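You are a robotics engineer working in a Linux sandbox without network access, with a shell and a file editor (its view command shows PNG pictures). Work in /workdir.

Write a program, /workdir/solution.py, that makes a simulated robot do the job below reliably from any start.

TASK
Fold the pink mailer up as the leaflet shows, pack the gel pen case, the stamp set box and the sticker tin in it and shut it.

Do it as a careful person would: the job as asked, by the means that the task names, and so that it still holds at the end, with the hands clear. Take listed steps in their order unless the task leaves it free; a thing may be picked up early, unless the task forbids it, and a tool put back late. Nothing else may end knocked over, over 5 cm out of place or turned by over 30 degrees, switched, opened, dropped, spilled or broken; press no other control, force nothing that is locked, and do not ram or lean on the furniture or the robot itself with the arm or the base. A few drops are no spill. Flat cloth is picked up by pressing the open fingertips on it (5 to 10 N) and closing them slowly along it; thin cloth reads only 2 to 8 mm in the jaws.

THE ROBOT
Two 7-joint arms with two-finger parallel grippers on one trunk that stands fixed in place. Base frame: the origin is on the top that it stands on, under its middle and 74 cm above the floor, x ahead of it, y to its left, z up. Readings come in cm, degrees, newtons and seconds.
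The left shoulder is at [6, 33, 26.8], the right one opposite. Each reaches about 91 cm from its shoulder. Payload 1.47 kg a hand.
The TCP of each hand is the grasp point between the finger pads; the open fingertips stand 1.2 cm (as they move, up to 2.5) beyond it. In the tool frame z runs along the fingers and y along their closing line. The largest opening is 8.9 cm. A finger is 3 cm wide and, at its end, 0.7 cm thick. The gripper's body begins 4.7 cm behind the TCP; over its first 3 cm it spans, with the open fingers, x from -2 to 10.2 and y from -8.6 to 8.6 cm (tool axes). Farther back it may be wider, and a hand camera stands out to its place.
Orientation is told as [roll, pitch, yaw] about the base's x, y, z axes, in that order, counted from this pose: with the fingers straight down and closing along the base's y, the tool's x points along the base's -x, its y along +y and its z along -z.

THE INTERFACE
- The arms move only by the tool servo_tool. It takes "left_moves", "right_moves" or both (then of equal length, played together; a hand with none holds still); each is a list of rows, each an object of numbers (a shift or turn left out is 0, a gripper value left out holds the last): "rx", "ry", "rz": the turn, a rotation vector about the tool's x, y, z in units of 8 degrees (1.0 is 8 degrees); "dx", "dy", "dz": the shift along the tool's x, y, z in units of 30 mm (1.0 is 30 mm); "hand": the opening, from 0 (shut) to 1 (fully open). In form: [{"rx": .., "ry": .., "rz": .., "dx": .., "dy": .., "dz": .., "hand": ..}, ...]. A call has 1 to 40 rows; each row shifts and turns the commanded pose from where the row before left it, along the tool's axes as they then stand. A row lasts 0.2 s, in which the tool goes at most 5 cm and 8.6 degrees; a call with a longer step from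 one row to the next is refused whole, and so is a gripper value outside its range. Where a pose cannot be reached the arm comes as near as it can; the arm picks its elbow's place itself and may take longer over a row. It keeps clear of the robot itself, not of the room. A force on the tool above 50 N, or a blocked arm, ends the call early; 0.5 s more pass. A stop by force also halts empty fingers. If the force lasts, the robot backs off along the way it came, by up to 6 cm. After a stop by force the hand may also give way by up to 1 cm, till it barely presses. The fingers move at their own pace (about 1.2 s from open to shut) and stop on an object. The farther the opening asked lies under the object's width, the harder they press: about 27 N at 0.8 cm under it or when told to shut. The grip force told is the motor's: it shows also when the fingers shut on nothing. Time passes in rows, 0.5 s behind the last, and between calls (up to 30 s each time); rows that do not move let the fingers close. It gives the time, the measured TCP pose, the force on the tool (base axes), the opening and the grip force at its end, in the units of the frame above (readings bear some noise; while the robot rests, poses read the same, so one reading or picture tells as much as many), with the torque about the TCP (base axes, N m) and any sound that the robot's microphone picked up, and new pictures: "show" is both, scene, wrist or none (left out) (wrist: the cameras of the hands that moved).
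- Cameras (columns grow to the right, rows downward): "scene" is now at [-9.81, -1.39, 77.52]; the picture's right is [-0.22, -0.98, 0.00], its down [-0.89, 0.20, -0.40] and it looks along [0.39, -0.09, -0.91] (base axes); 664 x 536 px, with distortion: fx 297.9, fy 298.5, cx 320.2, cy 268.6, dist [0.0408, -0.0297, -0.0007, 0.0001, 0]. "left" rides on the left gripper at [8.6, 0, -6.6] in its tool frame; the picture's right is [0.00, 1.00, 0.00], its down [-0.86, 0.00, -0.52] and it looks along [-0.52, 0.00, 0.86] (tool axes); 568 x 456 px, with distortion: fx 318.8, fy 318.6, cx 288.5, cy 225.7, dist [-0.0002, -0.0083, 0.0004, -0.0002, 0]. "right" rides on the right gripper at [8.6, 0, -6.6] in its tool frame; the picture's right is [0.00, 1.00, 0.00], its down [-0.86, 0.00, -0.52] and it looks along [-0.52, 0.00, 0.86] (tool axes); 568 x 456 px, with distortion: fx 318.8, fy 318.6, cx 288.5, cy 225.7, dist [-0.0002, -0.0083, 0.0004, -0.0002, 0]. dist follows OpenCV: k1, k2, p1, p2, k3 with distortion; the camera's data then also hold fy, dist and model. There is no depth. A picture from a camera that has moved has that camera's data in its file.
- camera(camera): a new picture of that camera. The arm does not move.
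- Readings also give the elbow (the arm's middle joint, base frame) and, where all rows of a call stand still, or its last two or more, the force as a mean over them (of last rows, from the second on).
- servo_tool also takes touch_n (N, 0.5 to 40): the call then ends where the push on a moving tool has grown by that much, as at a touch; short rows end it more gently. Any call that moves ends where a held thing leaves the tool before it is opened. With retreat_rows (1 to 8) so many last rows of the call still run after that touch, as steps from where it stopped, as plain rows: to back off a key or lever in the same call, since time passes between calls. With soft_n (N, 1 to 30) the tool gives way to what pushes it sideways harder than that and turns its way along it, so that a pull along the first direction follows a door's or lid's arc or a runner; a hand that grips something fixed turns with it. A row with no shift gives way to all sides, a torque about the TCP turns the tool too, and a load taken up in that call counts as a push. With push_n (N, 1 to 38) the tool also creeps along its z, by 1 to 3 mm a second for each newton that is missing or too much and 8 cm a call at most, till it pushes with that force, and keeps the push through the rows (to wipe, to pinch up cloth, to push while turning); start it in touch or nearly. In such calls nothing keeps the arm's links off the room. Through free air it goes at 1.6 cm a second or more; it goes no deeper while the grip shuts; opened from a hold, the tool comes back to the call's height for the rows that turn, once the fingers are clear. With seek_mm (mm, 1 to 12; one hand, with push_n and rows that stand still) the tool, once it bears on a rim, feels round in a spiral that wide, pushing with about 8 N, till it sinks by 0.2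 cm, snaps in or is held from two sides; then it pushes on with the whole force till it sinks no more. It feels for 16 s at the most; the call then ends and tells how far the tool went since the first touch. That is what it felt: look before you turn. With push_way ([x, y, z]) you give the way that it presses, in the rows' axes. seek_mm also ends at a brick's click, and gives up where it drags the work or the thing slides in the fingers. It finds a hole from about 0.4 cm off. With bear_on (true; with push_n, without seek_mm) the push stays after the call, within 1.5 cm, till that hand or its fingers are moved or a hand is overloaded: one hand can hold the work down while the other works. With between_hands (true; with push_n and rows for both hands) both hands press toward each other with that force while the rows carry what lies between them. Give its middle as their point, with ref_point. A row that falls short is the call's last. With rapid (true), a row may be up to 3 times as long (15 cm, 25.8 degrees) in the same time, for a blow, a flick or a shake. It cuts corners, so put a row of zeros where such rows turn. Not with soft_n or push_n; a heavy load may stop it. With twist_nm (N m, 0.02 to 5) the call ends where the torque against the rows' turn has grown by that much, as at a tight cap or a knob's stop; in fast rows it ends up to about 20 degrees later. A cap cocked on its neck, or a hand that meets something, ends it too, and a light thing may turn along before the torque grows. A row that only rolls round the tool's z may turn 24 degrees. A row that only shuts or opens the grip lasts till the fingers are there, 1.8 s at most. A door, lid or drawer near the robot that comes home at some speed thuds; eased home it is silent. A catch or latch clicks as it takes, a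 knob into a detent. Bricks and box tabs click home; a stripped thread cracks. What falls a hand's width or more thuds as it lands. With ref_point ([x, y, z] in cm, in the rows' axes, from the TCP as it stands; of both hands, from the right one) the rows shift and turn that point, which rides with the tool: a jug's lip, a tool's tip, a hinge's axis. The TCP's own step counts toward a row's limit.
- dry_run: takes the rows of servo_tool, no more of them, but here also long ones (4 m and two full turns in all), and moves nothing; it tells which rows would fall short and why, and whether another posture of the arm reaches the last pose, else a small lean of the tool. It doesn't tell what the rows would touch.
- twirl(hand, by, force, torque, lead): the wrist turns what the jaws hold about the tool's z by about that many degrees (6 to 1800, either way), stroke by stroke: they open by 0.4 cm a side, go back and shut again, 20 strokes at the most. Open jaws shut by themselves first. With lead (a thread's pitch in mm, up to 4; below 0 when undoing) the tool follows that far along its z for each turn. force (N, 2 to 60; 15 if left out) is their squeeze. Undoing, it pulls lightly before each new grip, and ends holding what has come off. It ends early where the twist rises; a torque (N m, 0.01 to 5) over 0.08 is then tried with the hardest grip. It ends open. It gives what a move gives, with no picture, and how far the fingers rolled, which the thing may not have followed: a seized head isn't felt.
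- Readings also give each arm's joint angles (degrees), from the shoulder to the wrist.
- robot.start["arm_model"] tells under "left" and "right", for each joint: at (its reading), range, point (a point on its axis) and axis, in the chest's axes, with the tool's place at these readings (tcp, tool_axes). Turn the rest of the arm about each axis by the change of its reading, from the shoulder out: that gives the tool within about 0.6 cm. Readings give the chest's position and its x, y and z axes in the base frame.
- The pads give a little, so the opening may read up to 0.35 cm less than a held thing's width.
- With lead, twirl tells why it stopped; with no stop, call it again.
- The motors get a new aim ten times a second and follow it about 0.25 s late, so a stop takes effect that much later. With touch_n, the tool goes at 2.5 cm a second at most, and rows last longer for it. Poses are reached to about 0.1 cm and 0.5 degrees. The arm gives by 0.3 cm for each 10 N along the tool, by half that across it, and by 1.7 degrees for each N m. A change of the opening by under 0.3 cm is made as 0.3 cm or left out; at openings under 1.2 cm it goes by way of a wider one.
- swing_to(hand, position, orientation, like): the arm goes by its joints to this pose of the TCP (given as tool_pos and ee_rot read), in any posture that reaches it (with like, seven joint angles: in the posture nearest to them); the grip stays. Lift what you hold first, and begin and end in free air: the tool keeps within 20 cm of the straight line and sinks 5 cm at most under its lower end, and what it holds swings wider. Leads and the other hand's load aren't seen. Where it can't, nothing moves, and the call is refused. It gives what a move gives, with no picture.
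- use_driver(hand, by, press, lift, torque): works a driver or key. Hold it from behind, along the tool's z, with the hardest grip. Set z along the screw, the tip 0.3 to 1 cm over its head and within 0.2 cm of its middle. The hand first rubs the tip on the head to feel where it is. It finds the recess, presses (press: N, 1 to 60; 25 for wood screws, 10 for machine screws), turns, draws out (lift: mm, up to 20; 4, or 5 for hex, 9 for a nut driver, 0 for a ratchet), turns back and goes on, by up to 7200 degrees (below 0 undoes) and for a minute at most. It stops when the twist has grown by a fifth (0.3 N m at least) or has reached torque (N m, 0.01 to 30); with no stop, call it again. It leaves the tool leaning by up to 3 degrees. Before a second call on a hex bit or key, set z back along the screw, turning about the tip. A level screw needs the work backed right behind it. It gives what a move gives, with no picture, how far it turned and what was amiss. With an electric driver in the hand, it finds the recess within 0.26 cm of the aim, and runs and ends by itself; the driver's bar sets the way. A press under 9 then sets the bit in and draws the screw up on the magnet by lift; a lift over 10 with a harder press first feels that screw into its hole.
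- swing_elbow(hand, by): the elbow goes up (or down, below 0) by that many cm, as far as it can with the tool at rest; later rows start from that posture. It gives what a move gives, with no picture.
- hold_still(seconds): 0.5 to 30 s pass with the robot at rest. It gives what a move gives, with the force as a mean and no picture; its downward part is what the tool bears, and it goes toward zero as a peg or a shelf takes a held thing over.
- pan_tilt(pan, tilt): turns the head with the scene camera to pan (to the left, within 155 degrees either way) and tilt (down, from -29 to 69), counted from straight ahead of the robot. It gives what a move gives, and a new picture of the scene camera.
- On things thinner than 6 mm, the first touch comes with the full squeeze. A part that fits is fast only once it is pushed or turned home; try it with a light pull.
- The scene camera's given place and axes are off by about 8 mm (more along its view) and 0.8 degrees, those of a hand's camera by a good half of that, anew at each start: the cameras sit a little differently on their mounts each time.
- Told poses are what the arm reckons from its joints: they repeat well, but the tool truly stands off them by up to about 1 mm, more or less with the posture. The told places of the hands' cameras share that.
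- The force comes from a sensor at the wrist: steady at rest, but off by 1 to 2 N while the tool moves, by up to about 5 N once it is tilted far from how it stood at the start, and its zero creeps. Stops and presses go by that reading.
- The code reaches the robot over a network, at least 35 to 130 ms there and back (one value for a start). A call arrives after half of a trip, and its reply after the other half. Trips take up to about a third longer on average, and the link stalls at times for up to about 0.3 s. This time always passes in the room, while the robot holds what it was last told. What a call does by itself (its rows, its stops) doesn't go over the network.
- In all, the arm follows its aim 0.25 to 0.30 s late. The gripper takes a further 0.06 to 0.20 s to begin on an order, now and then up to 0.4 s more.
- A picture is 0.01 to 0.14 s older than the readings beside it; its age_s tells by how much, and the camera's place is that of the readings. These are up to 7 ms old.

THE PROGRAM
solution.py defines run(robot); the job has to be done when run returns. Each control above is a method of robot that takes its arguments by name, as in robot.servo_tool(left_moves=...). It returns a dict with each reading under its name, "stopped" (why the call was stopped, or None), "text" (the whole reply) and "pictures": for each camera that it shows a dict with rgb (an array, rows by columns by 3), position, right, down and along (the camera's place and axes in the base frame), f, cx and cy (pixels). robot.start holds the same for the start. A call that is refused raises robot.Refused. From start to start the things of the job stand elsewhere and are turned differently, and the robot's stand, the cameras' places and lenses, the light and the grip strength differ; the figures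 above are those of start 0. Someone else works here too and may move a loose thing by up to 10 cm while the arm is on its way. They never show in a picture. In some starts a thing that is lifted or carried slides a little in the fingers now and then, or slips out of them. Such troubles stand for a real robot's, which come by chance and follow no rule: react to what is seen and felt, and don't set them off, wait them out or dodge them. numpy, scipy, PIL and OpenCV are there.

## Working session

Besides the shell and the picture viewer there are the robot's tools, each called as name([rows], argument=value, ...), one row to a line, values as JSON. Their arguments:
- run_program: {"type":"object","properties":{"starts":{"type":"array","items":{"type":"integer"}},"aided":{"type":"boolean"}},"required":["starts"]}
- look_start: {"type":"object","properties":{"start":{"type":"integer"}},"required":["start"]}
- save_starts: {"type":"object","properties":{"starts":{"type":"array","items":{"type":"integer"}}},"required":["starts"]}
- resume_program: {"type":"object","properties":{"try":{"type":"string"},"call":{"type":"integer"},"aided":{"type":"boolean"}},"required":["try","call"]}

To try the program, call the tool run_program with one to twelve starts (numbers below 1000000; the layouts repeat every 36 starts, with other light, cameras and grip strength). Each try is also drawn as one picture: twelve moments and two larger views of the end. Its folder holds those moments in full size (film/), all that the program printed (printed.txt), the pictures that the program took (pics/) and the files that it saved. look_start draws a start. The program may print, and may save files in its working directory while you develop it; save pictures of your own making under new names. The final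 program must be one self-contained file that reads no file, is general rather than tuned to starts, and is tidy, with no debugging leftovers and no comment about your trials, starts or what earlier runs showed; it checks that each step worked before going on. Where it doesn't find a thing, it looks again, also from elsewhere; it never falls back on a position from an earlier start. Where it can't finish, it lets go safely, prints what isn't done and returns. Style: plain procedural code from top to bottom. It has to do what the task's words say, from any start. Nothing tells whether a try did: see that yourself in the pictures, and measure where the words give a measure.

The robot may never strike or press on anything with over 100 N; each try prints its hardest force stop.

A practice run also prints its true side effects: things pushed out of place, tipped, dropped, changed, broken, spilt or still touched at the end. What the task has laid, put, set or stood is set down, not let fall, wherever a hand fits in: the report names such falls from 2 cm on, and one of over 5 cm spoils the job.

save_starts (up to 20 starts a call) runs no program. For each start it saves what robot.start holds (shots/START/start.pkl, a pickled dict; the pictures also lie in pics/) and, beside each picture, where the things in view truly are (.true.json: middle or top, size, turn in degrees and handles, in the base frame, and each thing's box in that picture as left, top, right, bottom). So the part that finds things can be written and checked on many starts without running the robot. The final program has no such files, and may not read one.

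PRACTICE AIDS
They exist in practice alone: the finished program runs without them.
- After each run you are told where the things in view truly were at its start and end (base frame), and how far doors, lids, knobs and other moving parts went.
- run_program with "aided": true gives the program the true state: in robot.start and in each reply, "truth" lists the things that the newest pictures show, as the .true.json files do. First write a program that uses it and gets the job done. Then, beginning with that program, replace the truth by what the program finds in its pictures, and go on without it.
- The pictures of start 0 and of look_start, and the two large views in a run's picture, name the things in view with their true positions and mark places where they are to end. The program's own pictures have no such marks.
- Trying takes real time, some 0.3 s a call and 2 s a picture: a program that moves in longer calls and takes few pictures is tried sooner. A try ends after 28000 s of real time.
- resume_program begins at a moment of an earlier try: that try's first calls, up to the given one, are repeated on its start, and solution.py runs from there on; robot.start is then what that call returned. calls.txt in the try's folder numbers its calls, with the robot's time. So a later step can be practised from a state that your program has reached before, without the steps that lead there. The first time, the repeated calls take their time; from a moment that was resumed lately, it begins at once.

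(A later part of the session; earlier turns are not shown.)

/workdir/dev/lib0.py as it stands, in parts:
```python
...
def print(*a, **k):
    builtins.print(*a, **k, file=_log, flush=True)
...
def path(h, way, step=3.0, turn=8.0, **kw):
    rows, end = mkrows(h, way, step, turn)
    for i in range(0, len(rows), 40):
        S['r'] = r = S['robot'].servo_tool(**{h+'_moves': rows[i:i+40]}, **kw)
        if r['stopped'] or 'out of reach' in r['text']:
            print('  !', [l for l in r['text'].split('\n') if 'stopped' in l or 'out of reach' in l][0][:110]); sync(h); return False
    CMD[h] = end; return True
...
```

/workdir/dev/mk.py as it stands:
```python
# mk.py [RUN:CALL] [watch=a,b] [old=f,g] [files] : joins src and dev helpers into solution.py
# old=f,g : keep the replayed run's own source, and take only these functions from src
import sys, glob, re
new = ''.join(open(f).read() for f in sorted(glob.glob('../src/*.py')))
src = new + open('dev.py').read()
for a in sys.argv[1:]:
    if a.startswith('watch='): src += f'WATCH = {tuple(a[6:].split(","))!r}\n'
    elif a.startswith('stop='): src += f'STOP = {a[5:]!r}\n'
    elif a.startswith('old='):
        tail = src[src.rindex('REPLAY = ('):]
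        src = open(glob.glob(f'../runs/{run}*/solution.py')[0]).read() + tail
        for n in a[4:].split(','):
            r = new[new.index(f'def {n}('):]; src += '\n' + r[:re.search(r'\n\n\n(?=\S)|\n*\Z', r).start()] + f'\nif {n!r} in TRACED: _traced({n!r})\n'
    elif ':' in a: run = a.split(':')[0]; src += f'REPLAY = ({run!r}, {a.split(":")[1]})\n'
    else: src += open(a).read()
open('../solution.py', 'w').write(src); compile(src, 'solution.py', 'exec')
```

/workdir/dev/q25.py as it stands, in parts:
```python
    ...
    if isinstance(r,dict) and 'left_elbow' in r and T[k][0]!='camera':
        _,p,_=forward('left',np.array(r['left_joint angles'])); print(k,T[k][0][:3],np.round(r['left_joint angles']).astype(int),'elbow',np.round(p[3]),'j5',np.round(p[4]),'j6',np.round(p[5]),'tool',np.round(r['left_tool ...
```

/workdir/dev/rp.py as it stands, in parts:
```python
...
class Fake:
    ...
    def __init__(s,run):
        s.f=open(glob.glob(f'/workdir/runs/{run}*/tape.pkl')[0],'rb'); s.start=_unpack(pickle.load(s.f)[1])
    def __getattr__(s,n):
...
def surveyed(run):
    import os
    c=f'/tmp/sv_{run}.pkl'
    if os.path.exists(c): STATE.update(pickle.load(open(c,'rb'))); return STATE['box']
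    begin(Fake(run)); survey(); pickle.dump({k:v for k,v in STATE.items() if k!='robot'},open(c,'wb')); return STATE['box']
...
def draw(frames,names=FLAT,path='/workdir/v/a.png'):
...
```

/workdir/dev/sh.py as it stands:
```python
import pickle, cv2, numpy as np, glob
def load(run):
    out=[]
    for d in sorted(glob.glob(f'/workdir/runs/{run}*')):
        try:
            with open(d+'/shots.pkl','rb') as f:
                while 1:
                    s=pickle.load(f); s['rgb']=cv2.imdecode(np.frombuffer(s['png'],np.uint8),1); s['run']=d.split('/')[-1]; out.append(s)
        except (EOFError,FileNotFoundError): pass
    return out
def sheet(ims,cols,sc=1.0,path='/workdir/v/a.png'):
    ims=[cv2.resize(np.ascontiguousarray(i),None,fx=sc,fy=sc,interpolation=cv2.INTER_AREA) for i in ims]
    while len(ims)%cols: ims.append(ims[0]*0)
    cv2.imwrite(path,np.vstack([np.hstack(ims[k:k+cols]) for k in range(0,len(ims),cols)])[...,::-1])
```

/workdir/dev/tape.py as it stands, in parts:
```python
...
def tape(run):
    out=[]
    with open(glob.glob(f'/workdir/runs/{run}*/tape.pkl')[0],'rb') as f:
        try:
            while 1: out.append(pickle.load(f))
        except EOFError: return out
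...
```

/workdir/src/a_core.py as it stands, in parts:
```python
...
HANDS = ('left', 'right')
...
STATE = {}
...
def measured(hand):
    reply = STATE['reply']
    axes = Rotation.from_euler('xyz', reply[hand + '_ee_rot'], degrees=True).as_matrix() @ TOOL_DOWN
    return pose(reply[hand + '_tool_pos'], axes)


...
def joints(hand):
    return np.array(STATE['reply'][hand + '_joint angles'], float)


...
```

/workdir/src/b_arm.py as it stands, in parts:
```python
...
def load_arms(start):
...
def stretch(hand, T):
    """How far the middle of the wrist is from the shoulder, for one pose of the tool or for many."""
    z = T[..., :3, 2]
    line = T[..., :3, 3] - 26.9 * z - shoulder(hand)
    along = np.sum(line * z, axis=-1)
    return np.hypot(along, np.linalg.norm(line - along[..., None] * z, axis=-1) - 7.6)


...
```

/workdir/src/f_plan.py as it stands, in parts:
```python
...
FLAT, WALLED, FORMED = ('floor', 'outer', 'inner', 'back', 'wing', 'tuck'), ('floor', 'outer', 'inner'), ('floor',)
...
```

View /workdir/runs/116_start121709/film.png

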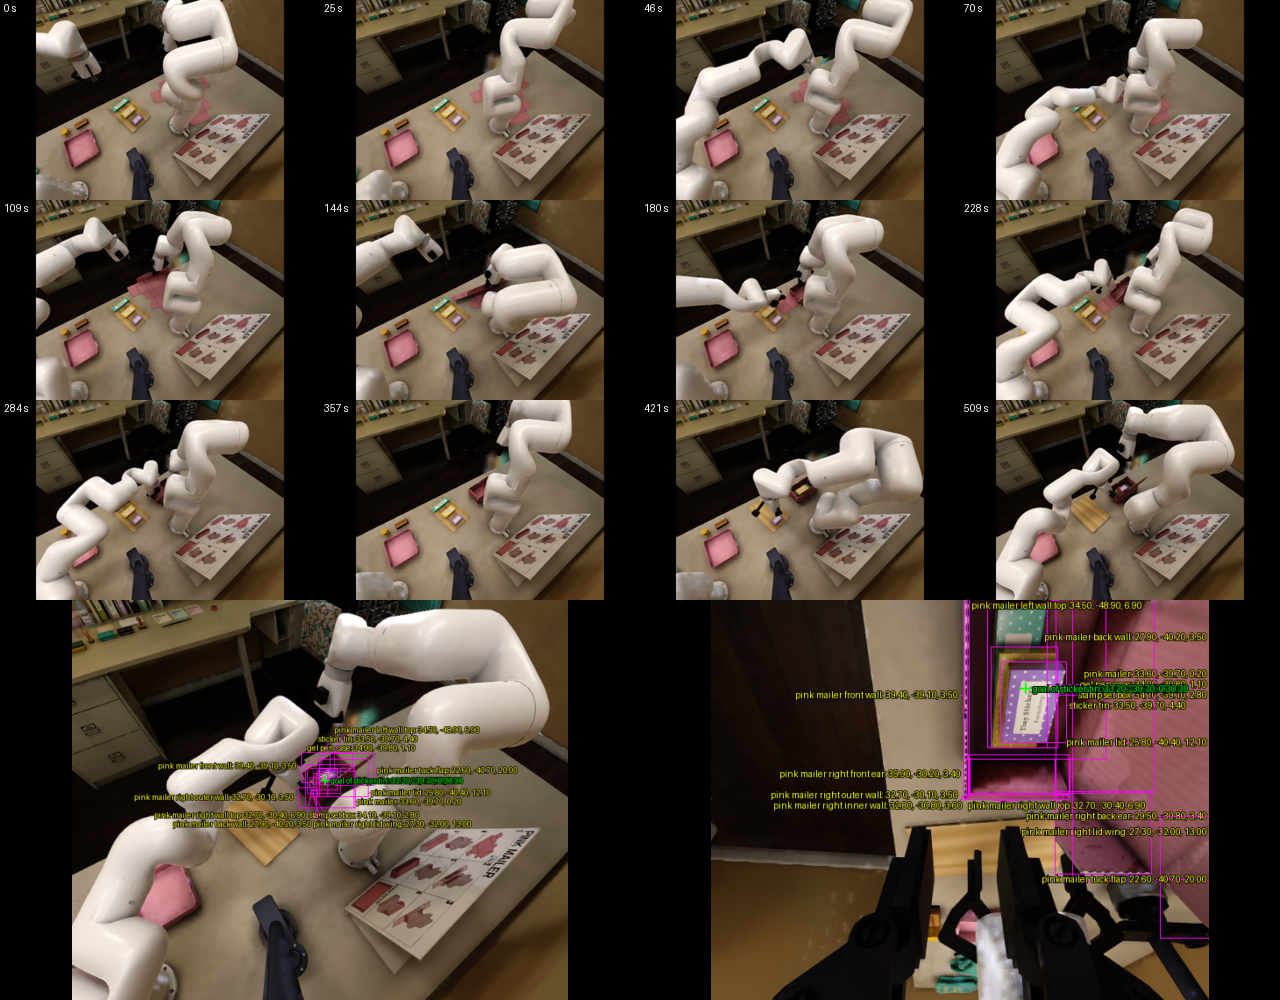

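```bash
cd /workdir/runs; ls -d *start570* *start534* *start498* *start462* *start533* *start497* *start461* 2>/dev/null; grep -h -E "lead |plan |short|stopped|TROUBLE" 113_start534/log.txt | cut -c1-220; echo; grep -h -E "lead |plan |short|stopped|TROUBLE" 113_start533/log.txt | cut -c1-220; sed -n 74,255p 116_start589386/calls.txt | awk '{printf "%s:%s%s ", $1,$2,substr($4,1,3)}'; ls 116_start589386/pics | tr '\n' ' '
```

```text
109_start461
111_start498
113_start533
113_start534
[18s c9] lead right 71 [array([ 36., -51., -31.]), array([ 26., -51., -31.])] (np.float64(3.1), np.float64(13.0))
[34s c17] stopped: stopped in row 3 (right hand): the held thing left the tool; the commanded pose is now the measured one
[39s c20] lead right 41 [array([ 29., -51., -31.]), array([ 20., -49., -31.])] (np.float64(2.6), np.float64(13.8))
[49s c27] stopped: stopped in row 7 (right hand): the held thing left the tool; the commanded pose is now the measured one
[53s c30] lead right 26 [array([ 24., -50., -33.]), array([ 18., -47., -33.])] (np.float64(0.8), np.float64(11.5))
[64s c37] stopped: stopped in row 3 (right hand): the held thing left the tool; the commanded pose is now the measured one
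[66s c39] lead right 24 [array([ 21., -50., -35.]), array([ 17., -47., -35.])] (np.float64(0.8), np.float64(15.1))
[77s c47] lead right 27 [array([ 20., -50., -37.])] (np.float64(0.8), np.float64(15.1))
[140s c81] plan tuck 15 [array([ 43., -36.,  17.])] (np.float64(2.2), np.float64(6.8))
[154s c83] plan tuck 0 [] (np.float64(0.0), np.float64(6.7))
[207s c109] plan inner 5 [array([ 45., -29.,  -1.])] (np.float64(0.8), np.float64(4.0))
[403s c225] plan floor 8 [array([ 42., -41.,   6.])] (np.float64(1.0), np.float64(3.2))
[679s c363] short: left 2.9 [ 63.4  41.1  -8.6  66.7  17.3  55.5 146.3] ["left joints allow a turn about the tool's z of: [350.0, -30.0]"]

[26s c13] lead right 8 [array([ 28., -53., -14.])] None
[93s c51] plan tuck 11 [array([ 45., -41.,  -8.])] (np.float64(1.5), np.float64(7.0))
[104s c53] plan tuck 0 [] (np.float64(0.0), np.float64(7.0))
[152s c77] plan inner 8 [array([ 33., -40.,   4.])] (np.float64(2.4), np.float64(20.3))
[188s c91] short: left 14.7 [  44.5   64.6   76.    27.   119.7  -81.8 -102.5] ['left hand out of reach, approached as far as the arm can: row 1 (row 1: the arm is stretched; short by 2.7 cm and 0.0 degrees)', "left join
[583s c325] short: left 2.9 [ 65.3  30.1  -0.4  84.3   9.4  47.  154.7] ["left joints allow a turn about the tool's z of: [360.0, -20.0]"]
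74:139.0ser 75:143.2ser 76:151.9ser 77:153.0ser 78:153.1cam 79:155.6ser 80:157.1ser 81:158.1ser 82:159.1ser 83:160.0ser 84:160.8ser 85:161.7ser 86:162.5ser 87:165.3ser 88:166.2ser 89:167.0ser 90:167.9ser 91:168.7ser 92:169.6ser 93:172.4ser 94:174.8ser 95:175.8ser 96:176.9ser 97:178.1ser 98:188.7hol 99:192.0ser 100:193.4ser 101:195.0ser 102:195.1cam 103:203.0ser 104:207.1ser 105:208.2ser 106:208.3cam 107:211.9ser 108:215.5hol 109:219.9ser 110:223.6hol 111:226.0ser 112:228.4ser 113:228.6cam 114:232.3ser 115:234.2ser 116:235.4ser 117:236.8ser 118:237.8ser 119:238.7ser 120:241.4ser 121:242.6ser 122:247.2ser 123:247.3cam 124:250.9ser 125:254.5hol 126:259.0ser 127:262.6hol 128:265.0ser 129:269.8ser 130:271.5ser 131:271.6cam 132:274.3ser 133:277.4ser 134:278.8ser 135:280.2ser 136:281.8ser 137:283.1ser 138:284.0ser 139:284.8ser 140:285.6ser 141:286.5ser 142:287.3ser 143:288.2ser 144:289.0ser 145:289.9ser 146:290.7ser 147:291.6ser 148:292.4ser 149:293.5ser 150:297.6ser 151:297.8cam 152:301.3ser 153:303.5ser 154:305.6ser 155:306.8ser 156:308.0ser 157:310.1ser 158:311.1ser 159:311.2cam 160:315.6ser 161:316.6ser 162:317.9ser 163:319.3ser 164:320.5ser 165:323.3ser 166:330.4ser 167:332.0ser 168:333.1ser 169:333.2cam 170:334.4ser 171:334.5cam 172:338.2ser 173:339.3ser 174:340.3ser 175:341.4ser 176:343.4ser 177:344.4ser 178:348.8ser 179:350.2ser 180:351.5ser 181:352.5ser 182:356.4ser 183:357.4ser 184:358.9ser 185:361.0swi 186:362.4ser 187:362.6cam 188:368.3ser 189:369.3ser 190:370.6ser 191:372.0ser 192:373.1ser 193:375.7ser 194:383.0ser 195:384.8ser 196:385.8ser 197:385.9cam 198:387.1ser 199:387.2cam 200:391.2ser 201:392.2ser 202:393.4ser 203:394.5ser 204:395.7ser 205:396.8ser 206:400.3ser 207:401.7ser 208:403.0ser 209:404.0ser 210:407.8ser 211:408.8ser 212:408.9cam 213:413.5ser 214:414.5ser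 215:415.8ser 216:417.4ser 217:418.5ser 218:421.1ser 219:427.7ser 220:429.9ser 221:431.0ser 222:431.1cam 223:432.2ser 224:432.3cam 225:436.1ser 226:437.1ser 227:438.5ser 228:439.6ser 229:440.8ser 230:442.0ser 231:446.1ser 232:447.6ser 233:448.9ser 234:449.9ser 235:453.8ser 236:454.8ser 237:454.9cam 238:459.3ser 239:460.3ser 240:461.6ser 241:463.0ser 242:464.1ser 243:466.9ser 244:473.8ser 245:475.5ser 246:476.5ser 247:476.6cam 248:478.6ser 249:478.7cam 250:482.6ser 251:483.7ser 252:484.9ser 253:486.3ser 254:487.4ser 255:489.4ser 000_left.json 000_left.png 000_right.json 000_right.png 000_scene.json 000_scene.png 004_left.json 004_left.png 007_right.json 007_right.png 009_left.json 009_left.png 012_right.json 012_right.png 016_right.json 016_right.png 025_right.json 025_right.png 027_right.json 027_right.png 038_right.json 038_right.png 041_right.json 041_right.png 049_right.json 049_right.png 055_right.json 055_right.png 058_right.json 058_right.png 060_left.json 060_left.png 063_left.json 063_left.png 067_right.json 067_right.png 078_right.json 078_right.png 099_left.json 099_left.png 127_left.json 127_left.png 132_left.json 132_left.png 141_left.json 141_left.png 152_right.json 152_right.png 162_right.json 162_right.png 183_left.json 183_left.png 192_right.json 192_right.png 203_left.json 203_left.png 205_left.json 205_left.png 223_right.json 223_right.png 234_left.json 234_left.png 236_left.json 236_left.png 250_right.json 250_right.png 261_left.json 261_left.png 263_left.json 263_left.png 277_right.json 277_right.png 288_left.json 288_left.png 290_left.json 290_left.png 
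```

```bash
cd /workdir/dev; cat q24.py off.py tape.py | head -60; cat > q26.py <<'E'
from rp import *
from tape import tape
import os,re
rows=[]
for d in sorted(glob.glob('/workdir/runs/1[01][0-9]_start*')):
    if not os.path.exists(d+'/tape.pkl') or int(os.path.basename(d)[:3])<105: continue
    T=tape(os.path.basename(d))
    load_arms(T[0][1]); mx={h:0 for h in HANDS}
    for k,(n,r) in enumerate(T):
        if isinstance(r,dict) and 'left_tool_pos' in r and n!='camera':
            STATE['reply']=r
            for h in HANDS: mx[h]=max(mx[h],stretch(h,measured(h)))
            for l in r['text'].splitlines():
                if 'out of reach' in l and 'stretched' in l:
                    h=l.split()[0]; print(os.path.basename(d),k,h,round(stretch(h,measured(h)),1),joints(h)[3],l[l.index('can:'):][:110])
    rows.append((round(max(mx.values()),1),os.path.basename(d)))
print(sorted(rows)[-12:])
E
python3 q26.py
```

```text
from tape import *
import os,re
for run in sorted(glob.glob('../runs/11[013]_*')):
    name=os.path.basename(run); T=tape(name); log=open(run+'/log.txt').read()
    for k,(n,r) in enumerate(T):
        if isinstance(r,dict) and n=='servo_tool':
            for l in r['text'].splitlines():
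                if 'out of reach' in l: print(name[-3:],k,'NOTED' if f'c{k}] short' in log else '',l[:5],l[l.index('can:')+4:][:230])
# offline helpers
import sys, glob, time; sys.path.insert(0,'/workdir/dev')
import numpy as np, cv2
def note(*a): print(*a)
for f in sorted(glob.glob('/workdir/src/*.py')): exec(open(f).read())
from sh import load, sheet
STATE.update(clicks=0,folds={},items={},pinch=4.0,mount={h:np.zeros(6) for h in HANDS})
def old(s):
    if 'balls' in s: return prepared(s)
    cam=pose(s['position'],np.column_stack([s['right'],s['down'],s['along']]))
    T,w=s['aim'][s['hand']]; b=hand_balls(w); y=33*SIDE[s['hand']]
    balls=np.vstack([np.c_[apply(T,b[:,:3]),b[:,3]]]+[[[6,q,z,6.5] for z in range(0,30,4)] for q in(33,-33)])
    return prepared(dict(s,balls=balls))
def tr(s,n='pink mailer'):
    return next((t for t in s['truth'] if t['name']==n),None)
def tbox(s):
    m=tr(s); return flat_pose(*m['centre'][:2],m['yaw']%180-90) if m else None
def err(B,T):
    d=inverse(T)@B; return f'({d[0,3]:5.2f} {d[1,3]:5.2f} {yaw_of(d):4.1f})'
def overlay(p,B,folds,reach=0.4):
    im=p['rgb'].copy(); im[p['free']<.5]=im[p['free']<.5]//2+np.uint8([0,0,70])
    for n,T in panel_poses(folds).items():
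        cv2.polylines(im,[np.clip(project(p,apply(B@T,[(x,y,.15) for x,y in PANELS[n][3]]))*16,-3e4,3e4).astype(np.int32)],True,(0,255,255),1,cv2.LINE_AA,4)
    for e in match_edges(p,B,folds,None,reach)[2]: cv2.circle(im,(int(e[0]+.5),int(e[1]+.5)),1,(255,255,0),-1)
    return im
import pickle,sys,glob,numpy as np
def tape(run):
    out=[]
    with open(glob.glob(f'/workdir/runs/{run}*/tape.pkl')[0],'rb') as f:
        try:
            while 1: out.append(pickle.load(f))
        except EOFError: return out
if __name__=='__main__':
    T=tape(sys.argv[1]); h=sys.argv[2]; last=None
    for k,(n,r) in enumerate(T):
        if isinstance(r,dict) and int(sys.argv[3])<=k<=int(sys.argv[4]) and h+'_joint angles' in r:
            j=np.round(r[h+'_joint angles']).astype(int)
            if last is None or np.abs(j-last).max()>int(sys.argv[5]): print(k,n[:5],round(r['time']),j,np.round(r[h+'_tool_pos']),np.round(r[h+'_elbow'])); last=j
106_start439 216 left 65.0 21.4 can: row 3 (row 3: the arm is stretched; short by 0.9 cm and 0.0 degrees)
106_start439 261 left 64.8 23.7 can: row 4 (row 4: the arm is stretched; short by 0.3 cm and 3.0 degrees)
106_start439 266 left 65.1 23.7 can: row 3 (row 3: the arm is stretched; short by 0.9 cm and 0.0 degrees)
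106_start439 342 left 65.1 23.8 can: row 3 (row 3: the arm is stretched; short by 0.9 cm and 0.0 degrees)
106_start439 411 left 65.0 24.7 can: row 2 (row 2: the arm is stretched; short by 0.9 cm and 0.0 degrees)
109_start448 310 right 66.6 22.4 can: row 1 (row 1: the arm is stretched; short by 2.6 cm and 0.0 degrees)
109_start460 111 left 64.9 21.4 can: row 2 (row 2: the arm is stretched; short by 2.7 cm and 0.0 degrees)
109_start461 85 left 49.8 24.1 can: row 1 (row 1: the arm is stretched; short by 2.9 cm and 0.0 degrees)
111_start471 36 left 62.9 19.8 can: row 3 (row 3: the arm is stretched; short by 0.7 cm and 1.0 degrees)
111_start471 56 left 62.9 18.9 can: row 3 (row 3: the arm is stretched; short by 0.7 cm and 1.0 degrees)
111_start471 76 left 62.9 20.0 can: row 3 (row 3: the arm is stretched; short by 1.0 cm and 1.0 degrees)
111_start471 96 left 63.0 23.1 can: row 3 (row 3: the arm is stretched; short by 1.0 cm and 1.0 degrees)
111_start471 116 left 63.0 22.1 can: row 3 (row 3: the arm is stretched; short by 0.8 cm and 1.0 degrees)
111_start471 136 left 62.9 20.2 can: row 3 (row 3: the arm is stretched; short by 0.8 cm and 1.0 degrees)
111_start487 131 left 64.9 20.9 can: row 2 (row 2: the arm is stretched; short by 0.9 cm and 0.0 degrees)
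111_start498 114 left 50.0 22.8 can: row 3 (row 3: the arm is stretched; short by 4.1 cm and 0.0 degrees)
113_start511 339 right 66.6 21.6 can: row 3 (row 3: the arm is stretched; short by 1.7 cm and 0.0 degrees)
113_start520 312 right 66.6 21.6 can: row 2 (row 2: the arm is stretched; short by 1.3 cm and 0.0 degrees)
113_start521 134 left 65.2 21.2 can: row 3 (row 3: the arm is stretched; short by 1.8 cm and 0.0 degrees)
113_start532 114 left 65.0 27.9 can: row 3 (row 3: the arm is stretched; short by 1.8 cm and 0.0 degrees)
113_start533 91 left 49.9 27.0 can: row 1 (row 1: the arm is stretched; short by 2.7 cm and 0.0 degrees)
114_start532 114 left 65.0 27.9 can: row 3 (row 3: the arm is stretched; short by 1.8 cm and 0.0 degrees)
114_start532 141 left 65.6 19.9 can: row 3 (row 3: the arm is stretched; short by 1.8 cm and 2.0 degrees)
[(np.float64(64.7), '111_start471'), (np.float64(64.9), '109_start460'), (np.float64(64.9), '111_start487'), (np.float64(65.0), '113_start532'), (np.float64(65.1), '106_start439'), (np.float64(65.1), '111_start485'), (np.float64(65.1), '113_start523'), (np.float64(65.2), '113_start521'), (np.float64(65.6), '114_start532'), (np.float64(66.6), '109_start448'), (np.float64(66.6), '113_start511'), (np.float64(66.6), '113_start520')]
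```

```bash
cd /workdir/dev; python3 mk.py
```

```text
(no output)
```

run_program(starts=[589386,121709], aided=true)

```text
start 589386: the program ran to its end; ended at 527 s after 277 calls; force stops 0; side effects: order box flap is still touched; picture: runs/117_start589386/film.png
truly, at the start (base frame, cm): pink mailer middle [35.4, -51.0, 0.2], turned 59.0 degrees; gel pen case middle [18.0, -21.5, 1.4], turned -175.0 degrees; pink mailer inside top [35.1, -50.8, 0.3], turned 59.0 degrees; stamp set box middle [17.2, -13.0, 1.5], turned -175.0 degrees; sticker tin middle [16.5, -4.6, 1.4], turned -175.0 degrees; pink mailer back wall middle [27.6, -46.3, 0.2], turned to -0.0 degrees (shut 90.0, open 0.0); pink mailer right back ear middle [33.8, -36.2, 0.2], turned to 0.0 degrees (shut 90.0, open 0.0); pink mailer right outer wall middle [42.1, -39.8, 0.2], turned to -0.0 degrees (shut 90.0, open 0.0); pink mailer right wall top middle [43.9, -36.7, 0.2], turned to -0.0 degrees (shut 90.0, open 0.0); pink mailer lid middle [19.9, -41.7, 0.2], turned to -0.0 degrees (shut 90.0, open 0.0); pink mailer front wall middle [43.2, -55.6, 0.2], turned to 0.0 degrees (shut 90.0, open 0.0); pink mailer right lid wing middle [25.5, -32.3, 0.2], turned to 0.0 degrees (shut 90.0, open 0.0); pink mailer right front ear middle [49.2, -45.4, 0.2], turned to -0.0 degrees (shut 90.0, open 0.0); pink mailer left back ear middle [21.7, -56.5, 0.2], turned to 0.0 degrees (shut 90.0, open 0.0); pink mailer left outer wall middle [28.8, -62.1, 0.2], turned to -0.0 degrees (shut 90.0, open 0.0); pink mailer right inner wall middle [45.8, -33.6, 0.2], turned to 0.0 degrees (shut 90.0, open 0.0)
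truly, at the end (base frame, cm): pink mailer middle [20.8, -44.9, 0.2], turned 69.0 degrees; gel pen case middle [16.8, -21.2, 1.4], turned 154.0 degrees; pink mailer inside top [20.4, -44.7, 0.3], turned 69.0 degrees; stamp set box middle [17.2, -12.9, 1.5], turned -175.0 degrees; sticker tin middle [16.5, -4.4, 1.4], turned -175.0 degrees; pink mailer right front ear middle [29.4, -38.2, 4.3], turned to 87.5 degrees (shut 90.0, open 0.0); pink mailer front wall middle [28.0, -47.7, 2.9], turned to 53.5 degrees (shut 90.0, open 0.0); pink mailer right back ear middle [20.5, -35.0, 3.9], turned to 91.5 degrees (shut 90.0, open 0.0); pink mailer right outer wall middle [25.4, -32.8, 0.4], turned to 2.7 degrees (shut 90.0, open 0.0); pink mailer back wall middle [14.8, -42.6, 3.5], turned to 78.9 degrees (shut 90.0, open 0.0); pink mailer right lid wing middle [16.8, -31.7, 12.2], turned to 0.3 degrees (shut 90.0, open 0.0); pink mailer right wall top middle [26.7, -29.4, 0.6], turned to 0.9 degrees (shut 90.0, open 0.0); pink mailer left front ear middle [22.7, -55.5, 4.3], turned to 90.5 degrees (shut 90.0, open 0.0); pink mailer lid middle [12.9, -41.9, 12.2], turned to -3.3 degrees (shut 90.0, open 0.0); pink mailer tuck flap middle [10.9, -41.2, 20.5], turned to 1.1 degrees (shut 90.0, open 0.0); pink mailer right inner wall middle [28.0, -26.0, 0.9], turned to 0.8 degrees (shut 90.0, open 0.0)
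truly, parts that move: pink mailer back wall turns from 90 (shut) to 0 (open) degrees: -0 at the start, -0 to 137.4 on the way, 78.9 at the end; pink mailer right back ear turns from 90 (shut) to 0 (open) degrees: 0 at the start, 0 to 160.3 on the way, 91.5 at the end; pink mailer right outer wall turns from 90 (shut) to 0 (open) degrees: -0 at the start, -1.7 to 3.9 on the way, 2.7 at the end; pink mailer right wall top turns from 90 (shut) to 0 (open) degrees: -0 at the start, -0 to 3.7 on the way, 0.9 at the end; pink mailer lid turns from 90 (shut) to 0 (open) degrees: -0 at the start, -9.8 to 2.4 on the way, -3.3 at the end; pink mailer front wall turns from 90 (shut) to 0 (open) degrees: 0 at the start, -44.1 to 92.4 on the way, 53.5 at the end; pink mailer right lid wing turns from 90 (shut) to 0 (open) degrees: 0 at the start, 0 to 0.7 on the way, 0.3 at the end; pink mailer right front ear turns from 90 (shut) to 0 (open) degrees: -0 at the start, -0 to 162.9 on the way, 87.5 at the end
Not done: folding the mailer, packing it, shutting it; the left hand could not go its way.

start 121709: the program ran to its end; ended at 556 s after 313 calls; force stops 0; side effects: none; picture: runs/117_start121709/film.png
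truly, at the start (base frame, cm): pink mailer middle [27.9, -53.2, 0.2], turned 76.0 degrees; gel pen case middle [40.6, -8.1, 1.4], turned -77.0 degrees; stamp set box middle [32.3, -10.0, 1.5], turned -77.0 degrees; sticker tin middle [24.0, -11.9, 1.4], turned -77.0 degrees; pink mailer right front ear middle [39.4, -43.8, 0.2], turned to -0.0 degrees (shut 90.0, open 0.0); pink mailer front wall middle [36.7, -55.3, 0.2], turned to 0.0 degrees (shut 90.0, open 0.0); pink mailer right outer wall middle [31.0, -40.6, 0.2], turned to -0.0 degrees (shut 90.0, open 0.0); pink mailer right wall top middle [31.8, -37.0, 0.2], turned to 0.0 degrees (shut 90.0, open 0.0); order board middle [32.3, -10.0, 0.3], turned -77.0 degrees; pink mailer right inner wall middle [32.7, -33.5, 0.2], turned to 0.0 degrees (shut 90.0, open 0.0); pink mailer left front ear middle [33.8, -66.7, 0.2], turned to -0.0 degrees (shut 90.0, open 0.0); burnisher middle [41.5, 19.0, 1.2], turned 94.0 degrees; pink mailer left outer wall middle [24.9, -65.7, 0.2], turned to -0.0 degrees (shut 90.0, open 0.0); pink mailer left inner wall middle [23.1, -72.8, 0.2], turned to 0.0 degrees (shut 90.0, open 0.0); pink mailer right lid wing middle [12.9, -38.3, 0.2], turned to 0.0 degrees (shut 90.0, open 0.0); pink mailer lid middle [10.4, -48.9, 0.2], turned to -0.0 degrees (shut 90.0, open 0.0)
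truly, at the end (base frame, cm): pink mailer middle [33.7, -39.3, 0.2], turned 97.0 degrees; gel pen case middle [34.6, -39.5, 1.1], turned 97.0 degrees; pink mailer inside top [33.3, -39.4, 0.3], turned 97.0 degrees; stamp set box middle [34.1, -39.0, 2.8], turned -84.0 degrees; sticker tin middle [33.7, -39.3, 4.4], turned -83.0 degrees; pink mailer right lid wing middle [27.2, -31.8, 13.0], turned to 94.9 degrees (shut 90.0, open 0.0); pink mailer right wall top middle [32.6, -30.1, 6.9], turned to 80.9 degrees (shut 90.0, open 0.0); pink mailer right outer wall middle [32.5, -29.8, 3.5], turned to 89.7 degrees (shut 90.0, open 0.0); pink mailer right inner wall middle [32.6, -30.5, 3.7], turned to 98.4 degrees (shut 90.0, open 0.0); pink mailer right back ear middle [29.4, -30.5, 3.4], turned to 89.5 degrees (shut 90.0, open 0.0); pink mailer right front ear middle [35.7, -29.8, 3.4], turned to 89.5 degrees (shut 90.0, open 0.0); pink mailer lid middle [25.9, -40.3, 12.1], turned to -20.5 degrees (shut 90.0, open 0.0); pink mailer back wall middle [27.9, -40.0, 3.5], turned to 89.2 degrees (shut 90.0, open 0.0); pink mailer front wall middle [39.4, -38.7, 3.5], turned to 90.0 degrees (shut 90.0, open 0.0); pink mailer tuck flap middle [22.8, -40.7, 20.1], turned to -0.0 degrees (shut 90.0, open 0.0); pink mailer left wall top middle [34.8, -48.5, 6.9], turned to 84.6 degrees (shut 90.0, open 0.0)
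truly, parts that move: pink mailer right front ear turns from 90 (shut) to 0 (open) degrees: -0 at the start, -0 to 162.5 on the way, 89.5 at the end; pink mailer front wall turns from 90 (shut) to 0 (open) degrees: 0 at the start, -44.5 to 90 on the way, 90 at the end; pink mailer right outer wall turns from 90 (shut) to 0 (open) degrees: -0 at the start, -1.9 to 90.4 on the way, 89.7 at the end; pink mailer right wall top turns from 90 (shut) to 0 (open) degrees: 0 at the start, 0 to 80.9 on the way, 80.9 at the end; pink mailer right inner wall turns from 90 (shut) to 0 (open) degrees: 0 at the start, 0 to 109 on the way, 98.4 at the end; pink mailer left front ear turns from 90 (shut) to 0 (open) degrees: -0 at the start, -0 to 163.4 on the way, 89.5 at the end; pink mailer left outer wall turns from 90 (shut) to 0 (open) degrees: -0 at the start, -1.9 to 90 on the way, 89.6 at the end; pink mailer left inner wall turns from 90 (shut) to 0 (open) degrees: 0 at the start, 0 to 108.8 on the way, 94.7 at the end
Not done: shutting it; the left hand could not go its way.
```

```bash
cd /workdir/runs; grep -v "look . ok" 117_start589386/log.txt | cut -c1-250 | head -70; echo; grep -E "lead |plan |short|stopped|TROUBLE" 117_start121709/log.txt | cut -c1-330
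```

```text
[12s c5] survey [0.42, 0.45, 0.52]
[19s c9] survey [0.42, 0.45, 0.52]
[29s c13] survey [0.42, 0.45, 0.52]
[40s c17] survey [0.52, 0.45, 0.52]
[40s c17] == drag
[40s c17] lead right 62 [array([ 35., -51., -31.]), array([ 25., -52., -31.])] (np.float64(3.0), np.float64(12.3))
[57s c25] stopped: stopped in row 4 (right hand): the held thing left the tool; the commanded pose is now the measured one
[60s c27] stopped: stopped in row 3 (right hand): the held thing left the tool; the commanded pose is now the measured one
[62s c29] lead right 41 [array([ 29., -51., -31.]), array([ 22., -50., -31.])] (np.float64(1.0), np.float64(14.9))
[70s c35] stopped: stopped in row 3 (right hand): the held thing left the tool; the commanded pose is now the measured one
[74s c38] lead right 19 [array([ 24., -50., -31.]), array([ 19., -48., -31.])] (np.float64(0.4), np.float64(9.4))
[85s c45] stopped: stopped in row 3 (right hand): the held thing left the tool; the commanded pose is now the measured one
[87s c47] lead right 18 [array([ 22., -49., -33.]), array([ 18., -48., -33.])] (np.float64(0.5), np.float64(11.7))
[97s c55] stopped: stopped in row 3 (right hand): the held thing left the tool; the commanded pose is now the measured one
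[98s c57] lead right 23 [array([ 21., -49., -35.])] (np.float64(0.5), np.float64(11.7))
[126s c67] calibrated 4 0.88 {'left': array([ 0.2,  0.1,  0.5,  0.1, -0.1, -0.2]), 'right': array([-0.1, -0. , -0.7,  0.1,  0.2,  0. ])}
[126s c67] == raise_front right
[126s c67]   pin 4 6 1.0 -4.5
[154s c87]   edge force 6.8 1.35
[165s c92] plan tuck 15 [array([ 44., -50., -23.])] (np.float64(1.6), np.float64(9.7))
[174s c93]   tilt 0.0
[178s c94] plan tuck 0 [] (np.float64(0.0), np.float64(9.7))
[178s c94] == raise_back right
[188s c97]   pin back 0
[210s c112]   tip 110 0.6 [-1.  1. 20.]
[211s c113]   tip 120 0.6 [-5.  6. 23.]
[212s c114]   tip 130 0.6 [-2.  2.  7.]
[230s c120] plan inner 14 [array([ 23., -44., -23.])] (np.float64(2.9), np.float64(159.6))
[238s c121]   tilt 1.0
[243s c124] == fold_ears left
[263s c131] == take_front left
[280s c141] == fold_ears right
[306s c149] == take_ears right
[308s c150] short: left 3.8 [ 70.7  79.1  -9.5  22.7  20.7  68.5 131.8] ['can: row 1 (row 1: the arm is stretched; short by 0.6 cm and 4.0 degrees)']
[317s c155] short: left 3.7 [ 69.5  74.5  -3.9  23.9  14.8  71.  133.4] ['can: row 2 (row 2: the arm is stretched; short by 1.0 cm and 0.0 degrees)']
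[327s c167]   pressed 11 13 0.05 1.03
[328s c168] == bend_lid_back left
[336s c171] short: left 2.3 [56.5 36.1 22.  98.1 71.8 29.7 -1.1] ['can: row 14 (row 14: the arm would meet the other arm; short by 0.5 cm and 0.0 degrees)']
[336s c171] TROUBLE anew the left hand could not go its way
[336s c171] == take_anew right
[347s c178] == take_front right
[360s c184] plan inner 1 [array([ 22., -44., -27.])] (np.float64(0.9), np.float64(171.5))
[367s c185]   tilt 1.0
[369s c188] == fold_ears left
[371s c190] == take_front left
[377s c193] short: left 2.9 [ 73.2  79.1 -13.7  21.3  25.8  67.  128. ] ['can: row 2 (row 2: the arm is stretched; short by 0.6 cm and 1.0 degrees)']
[377s c193] TROUBLE anew the left hand could not go its way
[377s c193] == take_anew right
[379s c195] short: left 4.5 [ 72.8  76.1 -12.8  20.9  24.6  70.  128.8] ['can: row 2 (row 2: the arm is stretched; short by 1.8 cm and 0.0 degrees)']
[380s c196] short: left 6.4 [ 71.7  72.   -5.   25.2  16.7  69.1 130. ] ['can: row 1 (row 1: the arm is stretched; short by 0.9 cm and 0.0 degrees)']
[392s c202] untwist right [-10. -26. -59. 128.  -2.  82. -35.] [-74. -12.  -4. 101.  16. 110. -48.]
[397s c206] == take_front right
[410s c212] plan inner 1 [array([ 21., -44., -27.])] (np.float64(0.9), np.float64(168.9))
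[417s c213]   tilt 1.0
[420s c216] == fold_ears left
[421s c218] == take_front left
[427s c221] short: left 4.3 [ 72.4  76.4  -9.9  24.1  22.   64.9 129. ] ['can: row 2 (row 2: the arm is stretched; short by 0.8 cm and 1.0 degrees)']
[427s c221] TROUBLE anew the left hand could not go its way
[427s c221] == take_anew right
[430s c223] short: left 4.6 [ 71.6  73.3  -6.3  24.   18.   67.7 130.3] ['can: row 2 (row 2: the arm is stretched; short by 1.8 cm and 0.0 degrees)']
[430s c224] short: left 5.7 [ 69.4  70.1   3.5  28.    8.1  66.3 132.4] ['can: row 1 (row 1: the arm is stretched; short by 1.2 cm and 0.0 degrees)']
[442s c231] == take_front right
[455s c237] plan inner 1 [array([ 22., -44., -28.])] (np.float64(1.0), np.float64(164.6))
[462s c238]   tilt 1.0
[464s c241] == fold_ears left
[466s c243] == take_front left
[472s c246] short: left 3.7 [ 69.1  77.2   4.9  22.9   6.6  65.7 131. ] ['can: row 2 (row 2: the arm is stretched; short by 0.3 cm and 0.0 degrees)']
[472s c246] TROUBLE anew the left hand could not go its way
[472s c246] == take_anew right
[474s c248] short: left 5.4 [ 68.5  74.1   7.2  24.5   4.2  67.1 131.9] ['can: row 2 (row 2: the arm is stretched; short by 2.7 cm and 0.0 degrees)']

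[19s c9] lead right 6 [array([ 28., -53., -14.])] None
[85s c48] plan tuck 11 [array([ 44., -41.,  -7.])] (np.float64(1.5), np.float64(7.0))
[98s c50] plan tuck 0 [] (np.float64(0.0), np.float64(7.0))
[145s c73] plan inner 8 [array([ 33., -40.,   5.])] (np.float64(2.4), np.float64(19.3))
[177s c84] short: left 13.5 [ 43.6  65.2  85.1  28.8 110.9 -84.5 -99.2] ['can: row 1 (row 1: the arm is stretched; short by 1.5 cm and 0.0 degrees)']
[411s c230] stopped: stopped in row 5 (right hand): the held thing left the tool; the commanded pose is now the measured one
[472s c269] stopped: stopped in row 4 (right hand): the held thing left the tool; the commanded pose is now the measured one
[551s c310] short: left 2.9 [ 55.4  74.7  57.   26.2 127.9 -70.3  -5.9] ['can: row 2 (row 2: the arm is stretched; short by 1.9 cm and 0.0 degrees)']
[551s c310] TROUBLE the left hand could not go its way
[554s c312] short: left 10.9 [ 56.6  73.8  59.2  22.8 126.4 -73.6  -6.4] ['can: row 2 (row 2: the arm is stretched; short by 2.7 cm and 0.0 degrees)']
```

```bash
cd /workdir/dev; python3 - <<'E'
from rp import *
ims=[]
for run in ('117_start589386','113_start534','117_start121709'):
    B=surveyed(run); draw([(B,FLAT)]); ims.append(cv2.imread('/workdir/v/a.png')[150:,250:])
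cv2.imwrite('/workdir/v/a.png',np.vstack(ims))
E
```

```text
survey [0.42, 0.45, 0.52]
survey [0.42, 0.45, 0.52]
survey [0.42, 0.45, 0.52]
survey [0.52, 0.45, 0.52]
survey [0.49, 0.62, 0.57]
survey [0.49, 0.62, 0.57]
survey [0.63, 0.6, 0.54]
survey [0.63, 0.6, 0.54]
```

View /workdir/v/a.png

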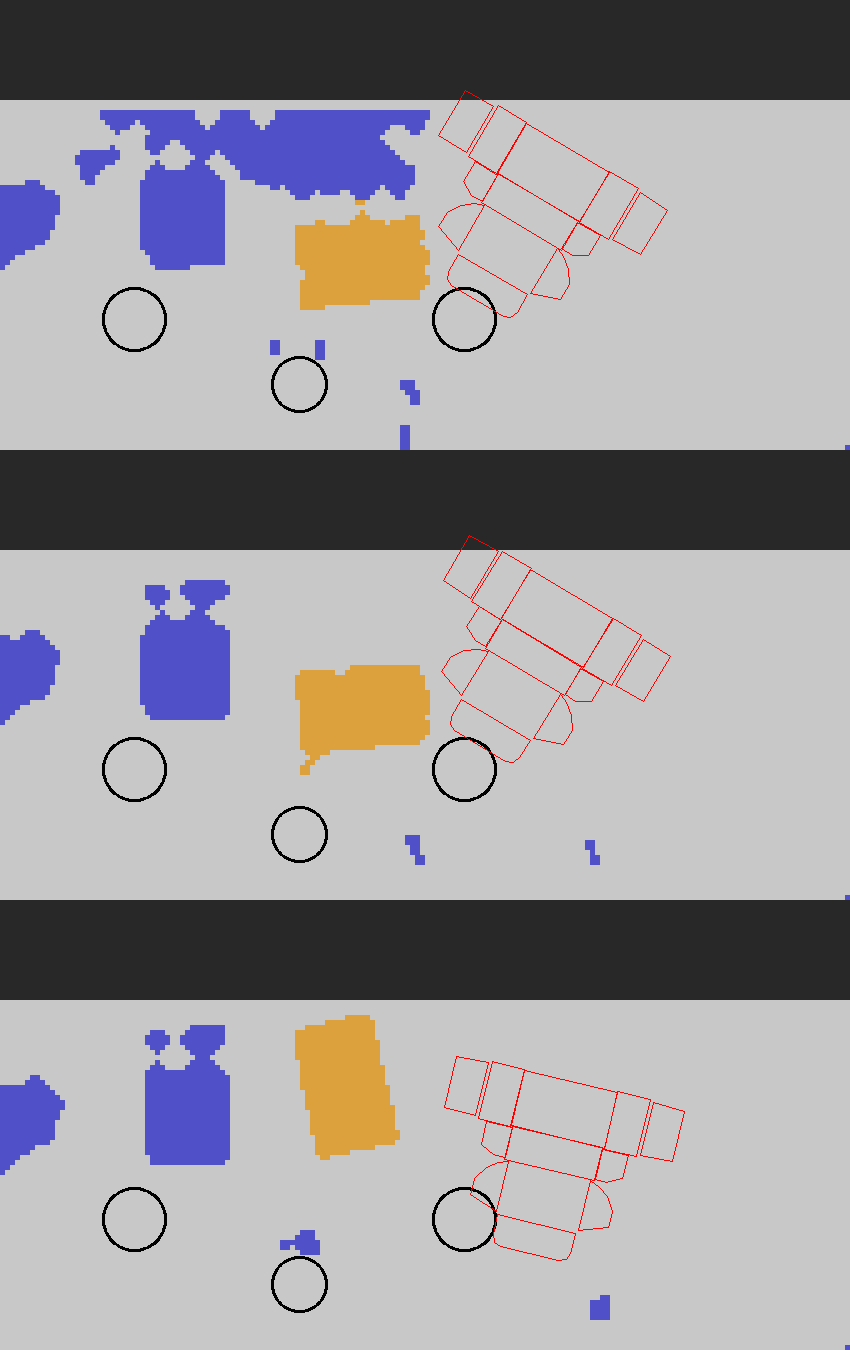

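```bash
cd /workdir/dev; python3 tape.py 117_start121709 left 70 90 6; python3 tape.py 117_start121709 left 285 313 6; python3 - <<'E'
from rp import *
from sh import load
S=load('117_start589386')
ims=[]
for s in S[:4]:
    ims.append(cv2.imdecode(np.frombuffer(s['png'],np.uint8),1)[...,::-1] if 'png' in s else s['rgb'][...,::-1])
cv2.imwrite('/workdir/v/a.png',np.vstack([np.hstack(ims[:2]),np.hstack(ims[2:])]))
E
cat sh.py
```

```text
70 servo 142 [40 34  5 71 20 61 30] [ 51. -20.  26.] [21. 19. 48.]
72 servo 145 [43 44  5 58 18 62 33] [ 53. -24.  24.] [23. 16. 44.]
75 servo 155 [ 55  15   3 104  16  39  53] [ 37. -22.  24.] [13. 23. 54.]
78 servo 160 [ 45  53  30  84 122   0 -62] [ 35. -33.   4.] [23. 13. 41.]
80 servo 168 [ 56  49  20  87 146   5 -77] [ 28. -33.   3.] [19. 11. 42.]
82 servo 174 [ 24  26  44 116 136   5 -72] [ 31. -21.  12.] [20. 23. 51.]
83 servo 176 [ 36  61  74  44 124 -75 -95] [ 37. -22.  24.] [24. 13. 40.]
84 servo 177 [ 44  65  85  29 111 -84 -99] [ 37. -21.  27.] [22. 11. 39.]
85 swing 181 [55 12  3 82 12 64 60] [ 37. -21.  40.] [12. 24. 54.]
86 servo 183 [ 54  15   5 105  15  39  54] [ 37. -21.  24.] [13. 23. 54.]
88 servo 187 [ 70  48 -12  67  18  52 150] [ 38. -33.  13.] [16. 10. 42.]
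90 servo 189 [ 70  54 -10  70  19  44 148] [ 38. -33.   5.] [16.  8. 40.]
285 servo 502 [  1  -5 -45 101  -3  82 -43] [38. 66. 34.] [ 8. 37. 56.]
289 servo 511 [ 59  14  -2 105  18  40  53] [ 37. -21.  24.] [12. 23. 54.]
304 servo 537 [ 56  39  26  88 128  -7 -54] [ 27. -34.  14.] [16. 13. 47.]
306 servo 545 [  0  30  87 118 117 -27 -49] [ 25. -17.  21.] [21. 28. 52.]
308 servo 549 [ 44  62  55  54 131 -63   4] [ 32. -24.  13.] [23. 11. 38.]
310 servo 551 [ 55  75  57  26 128 -70  -6] [ 32. -27.  11.] [19.  7. 32.]
import pickle, cv2, numpy as np, glob
def load(run):
    out=[]
    for d in sorted(glob.glob(f'/workdir/runs/{run}*')):
        try:
            with open(d+'/shots.pkl','rb') as f:
                while 1:
                    s=pickle.load(f); s['rgb']=cv2.imdecode(np.frombuffer(s['png'],np.uint8),1); s['run']=d.split('/')[-1]; out.append(s)
        except (EOFError,FileNotFoundError): pass
    return out
def sheet(ims,cols,sc=1.0,path='/workdir/v/a.png'):
    ims=[cv2.resize(np.ascontiguousarray(i),None,fx=sc,fy=sc,interpolation=cv2.INTER_AREA) for i in ims]
    while len(ims)%cols: ims.append(ims[0]*0)
    cv2.imwrite(path,np.vstack([np.hstack(ims[k:k+cols]) for k in range(0,len(ims),cols)])[...,::-1])
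```

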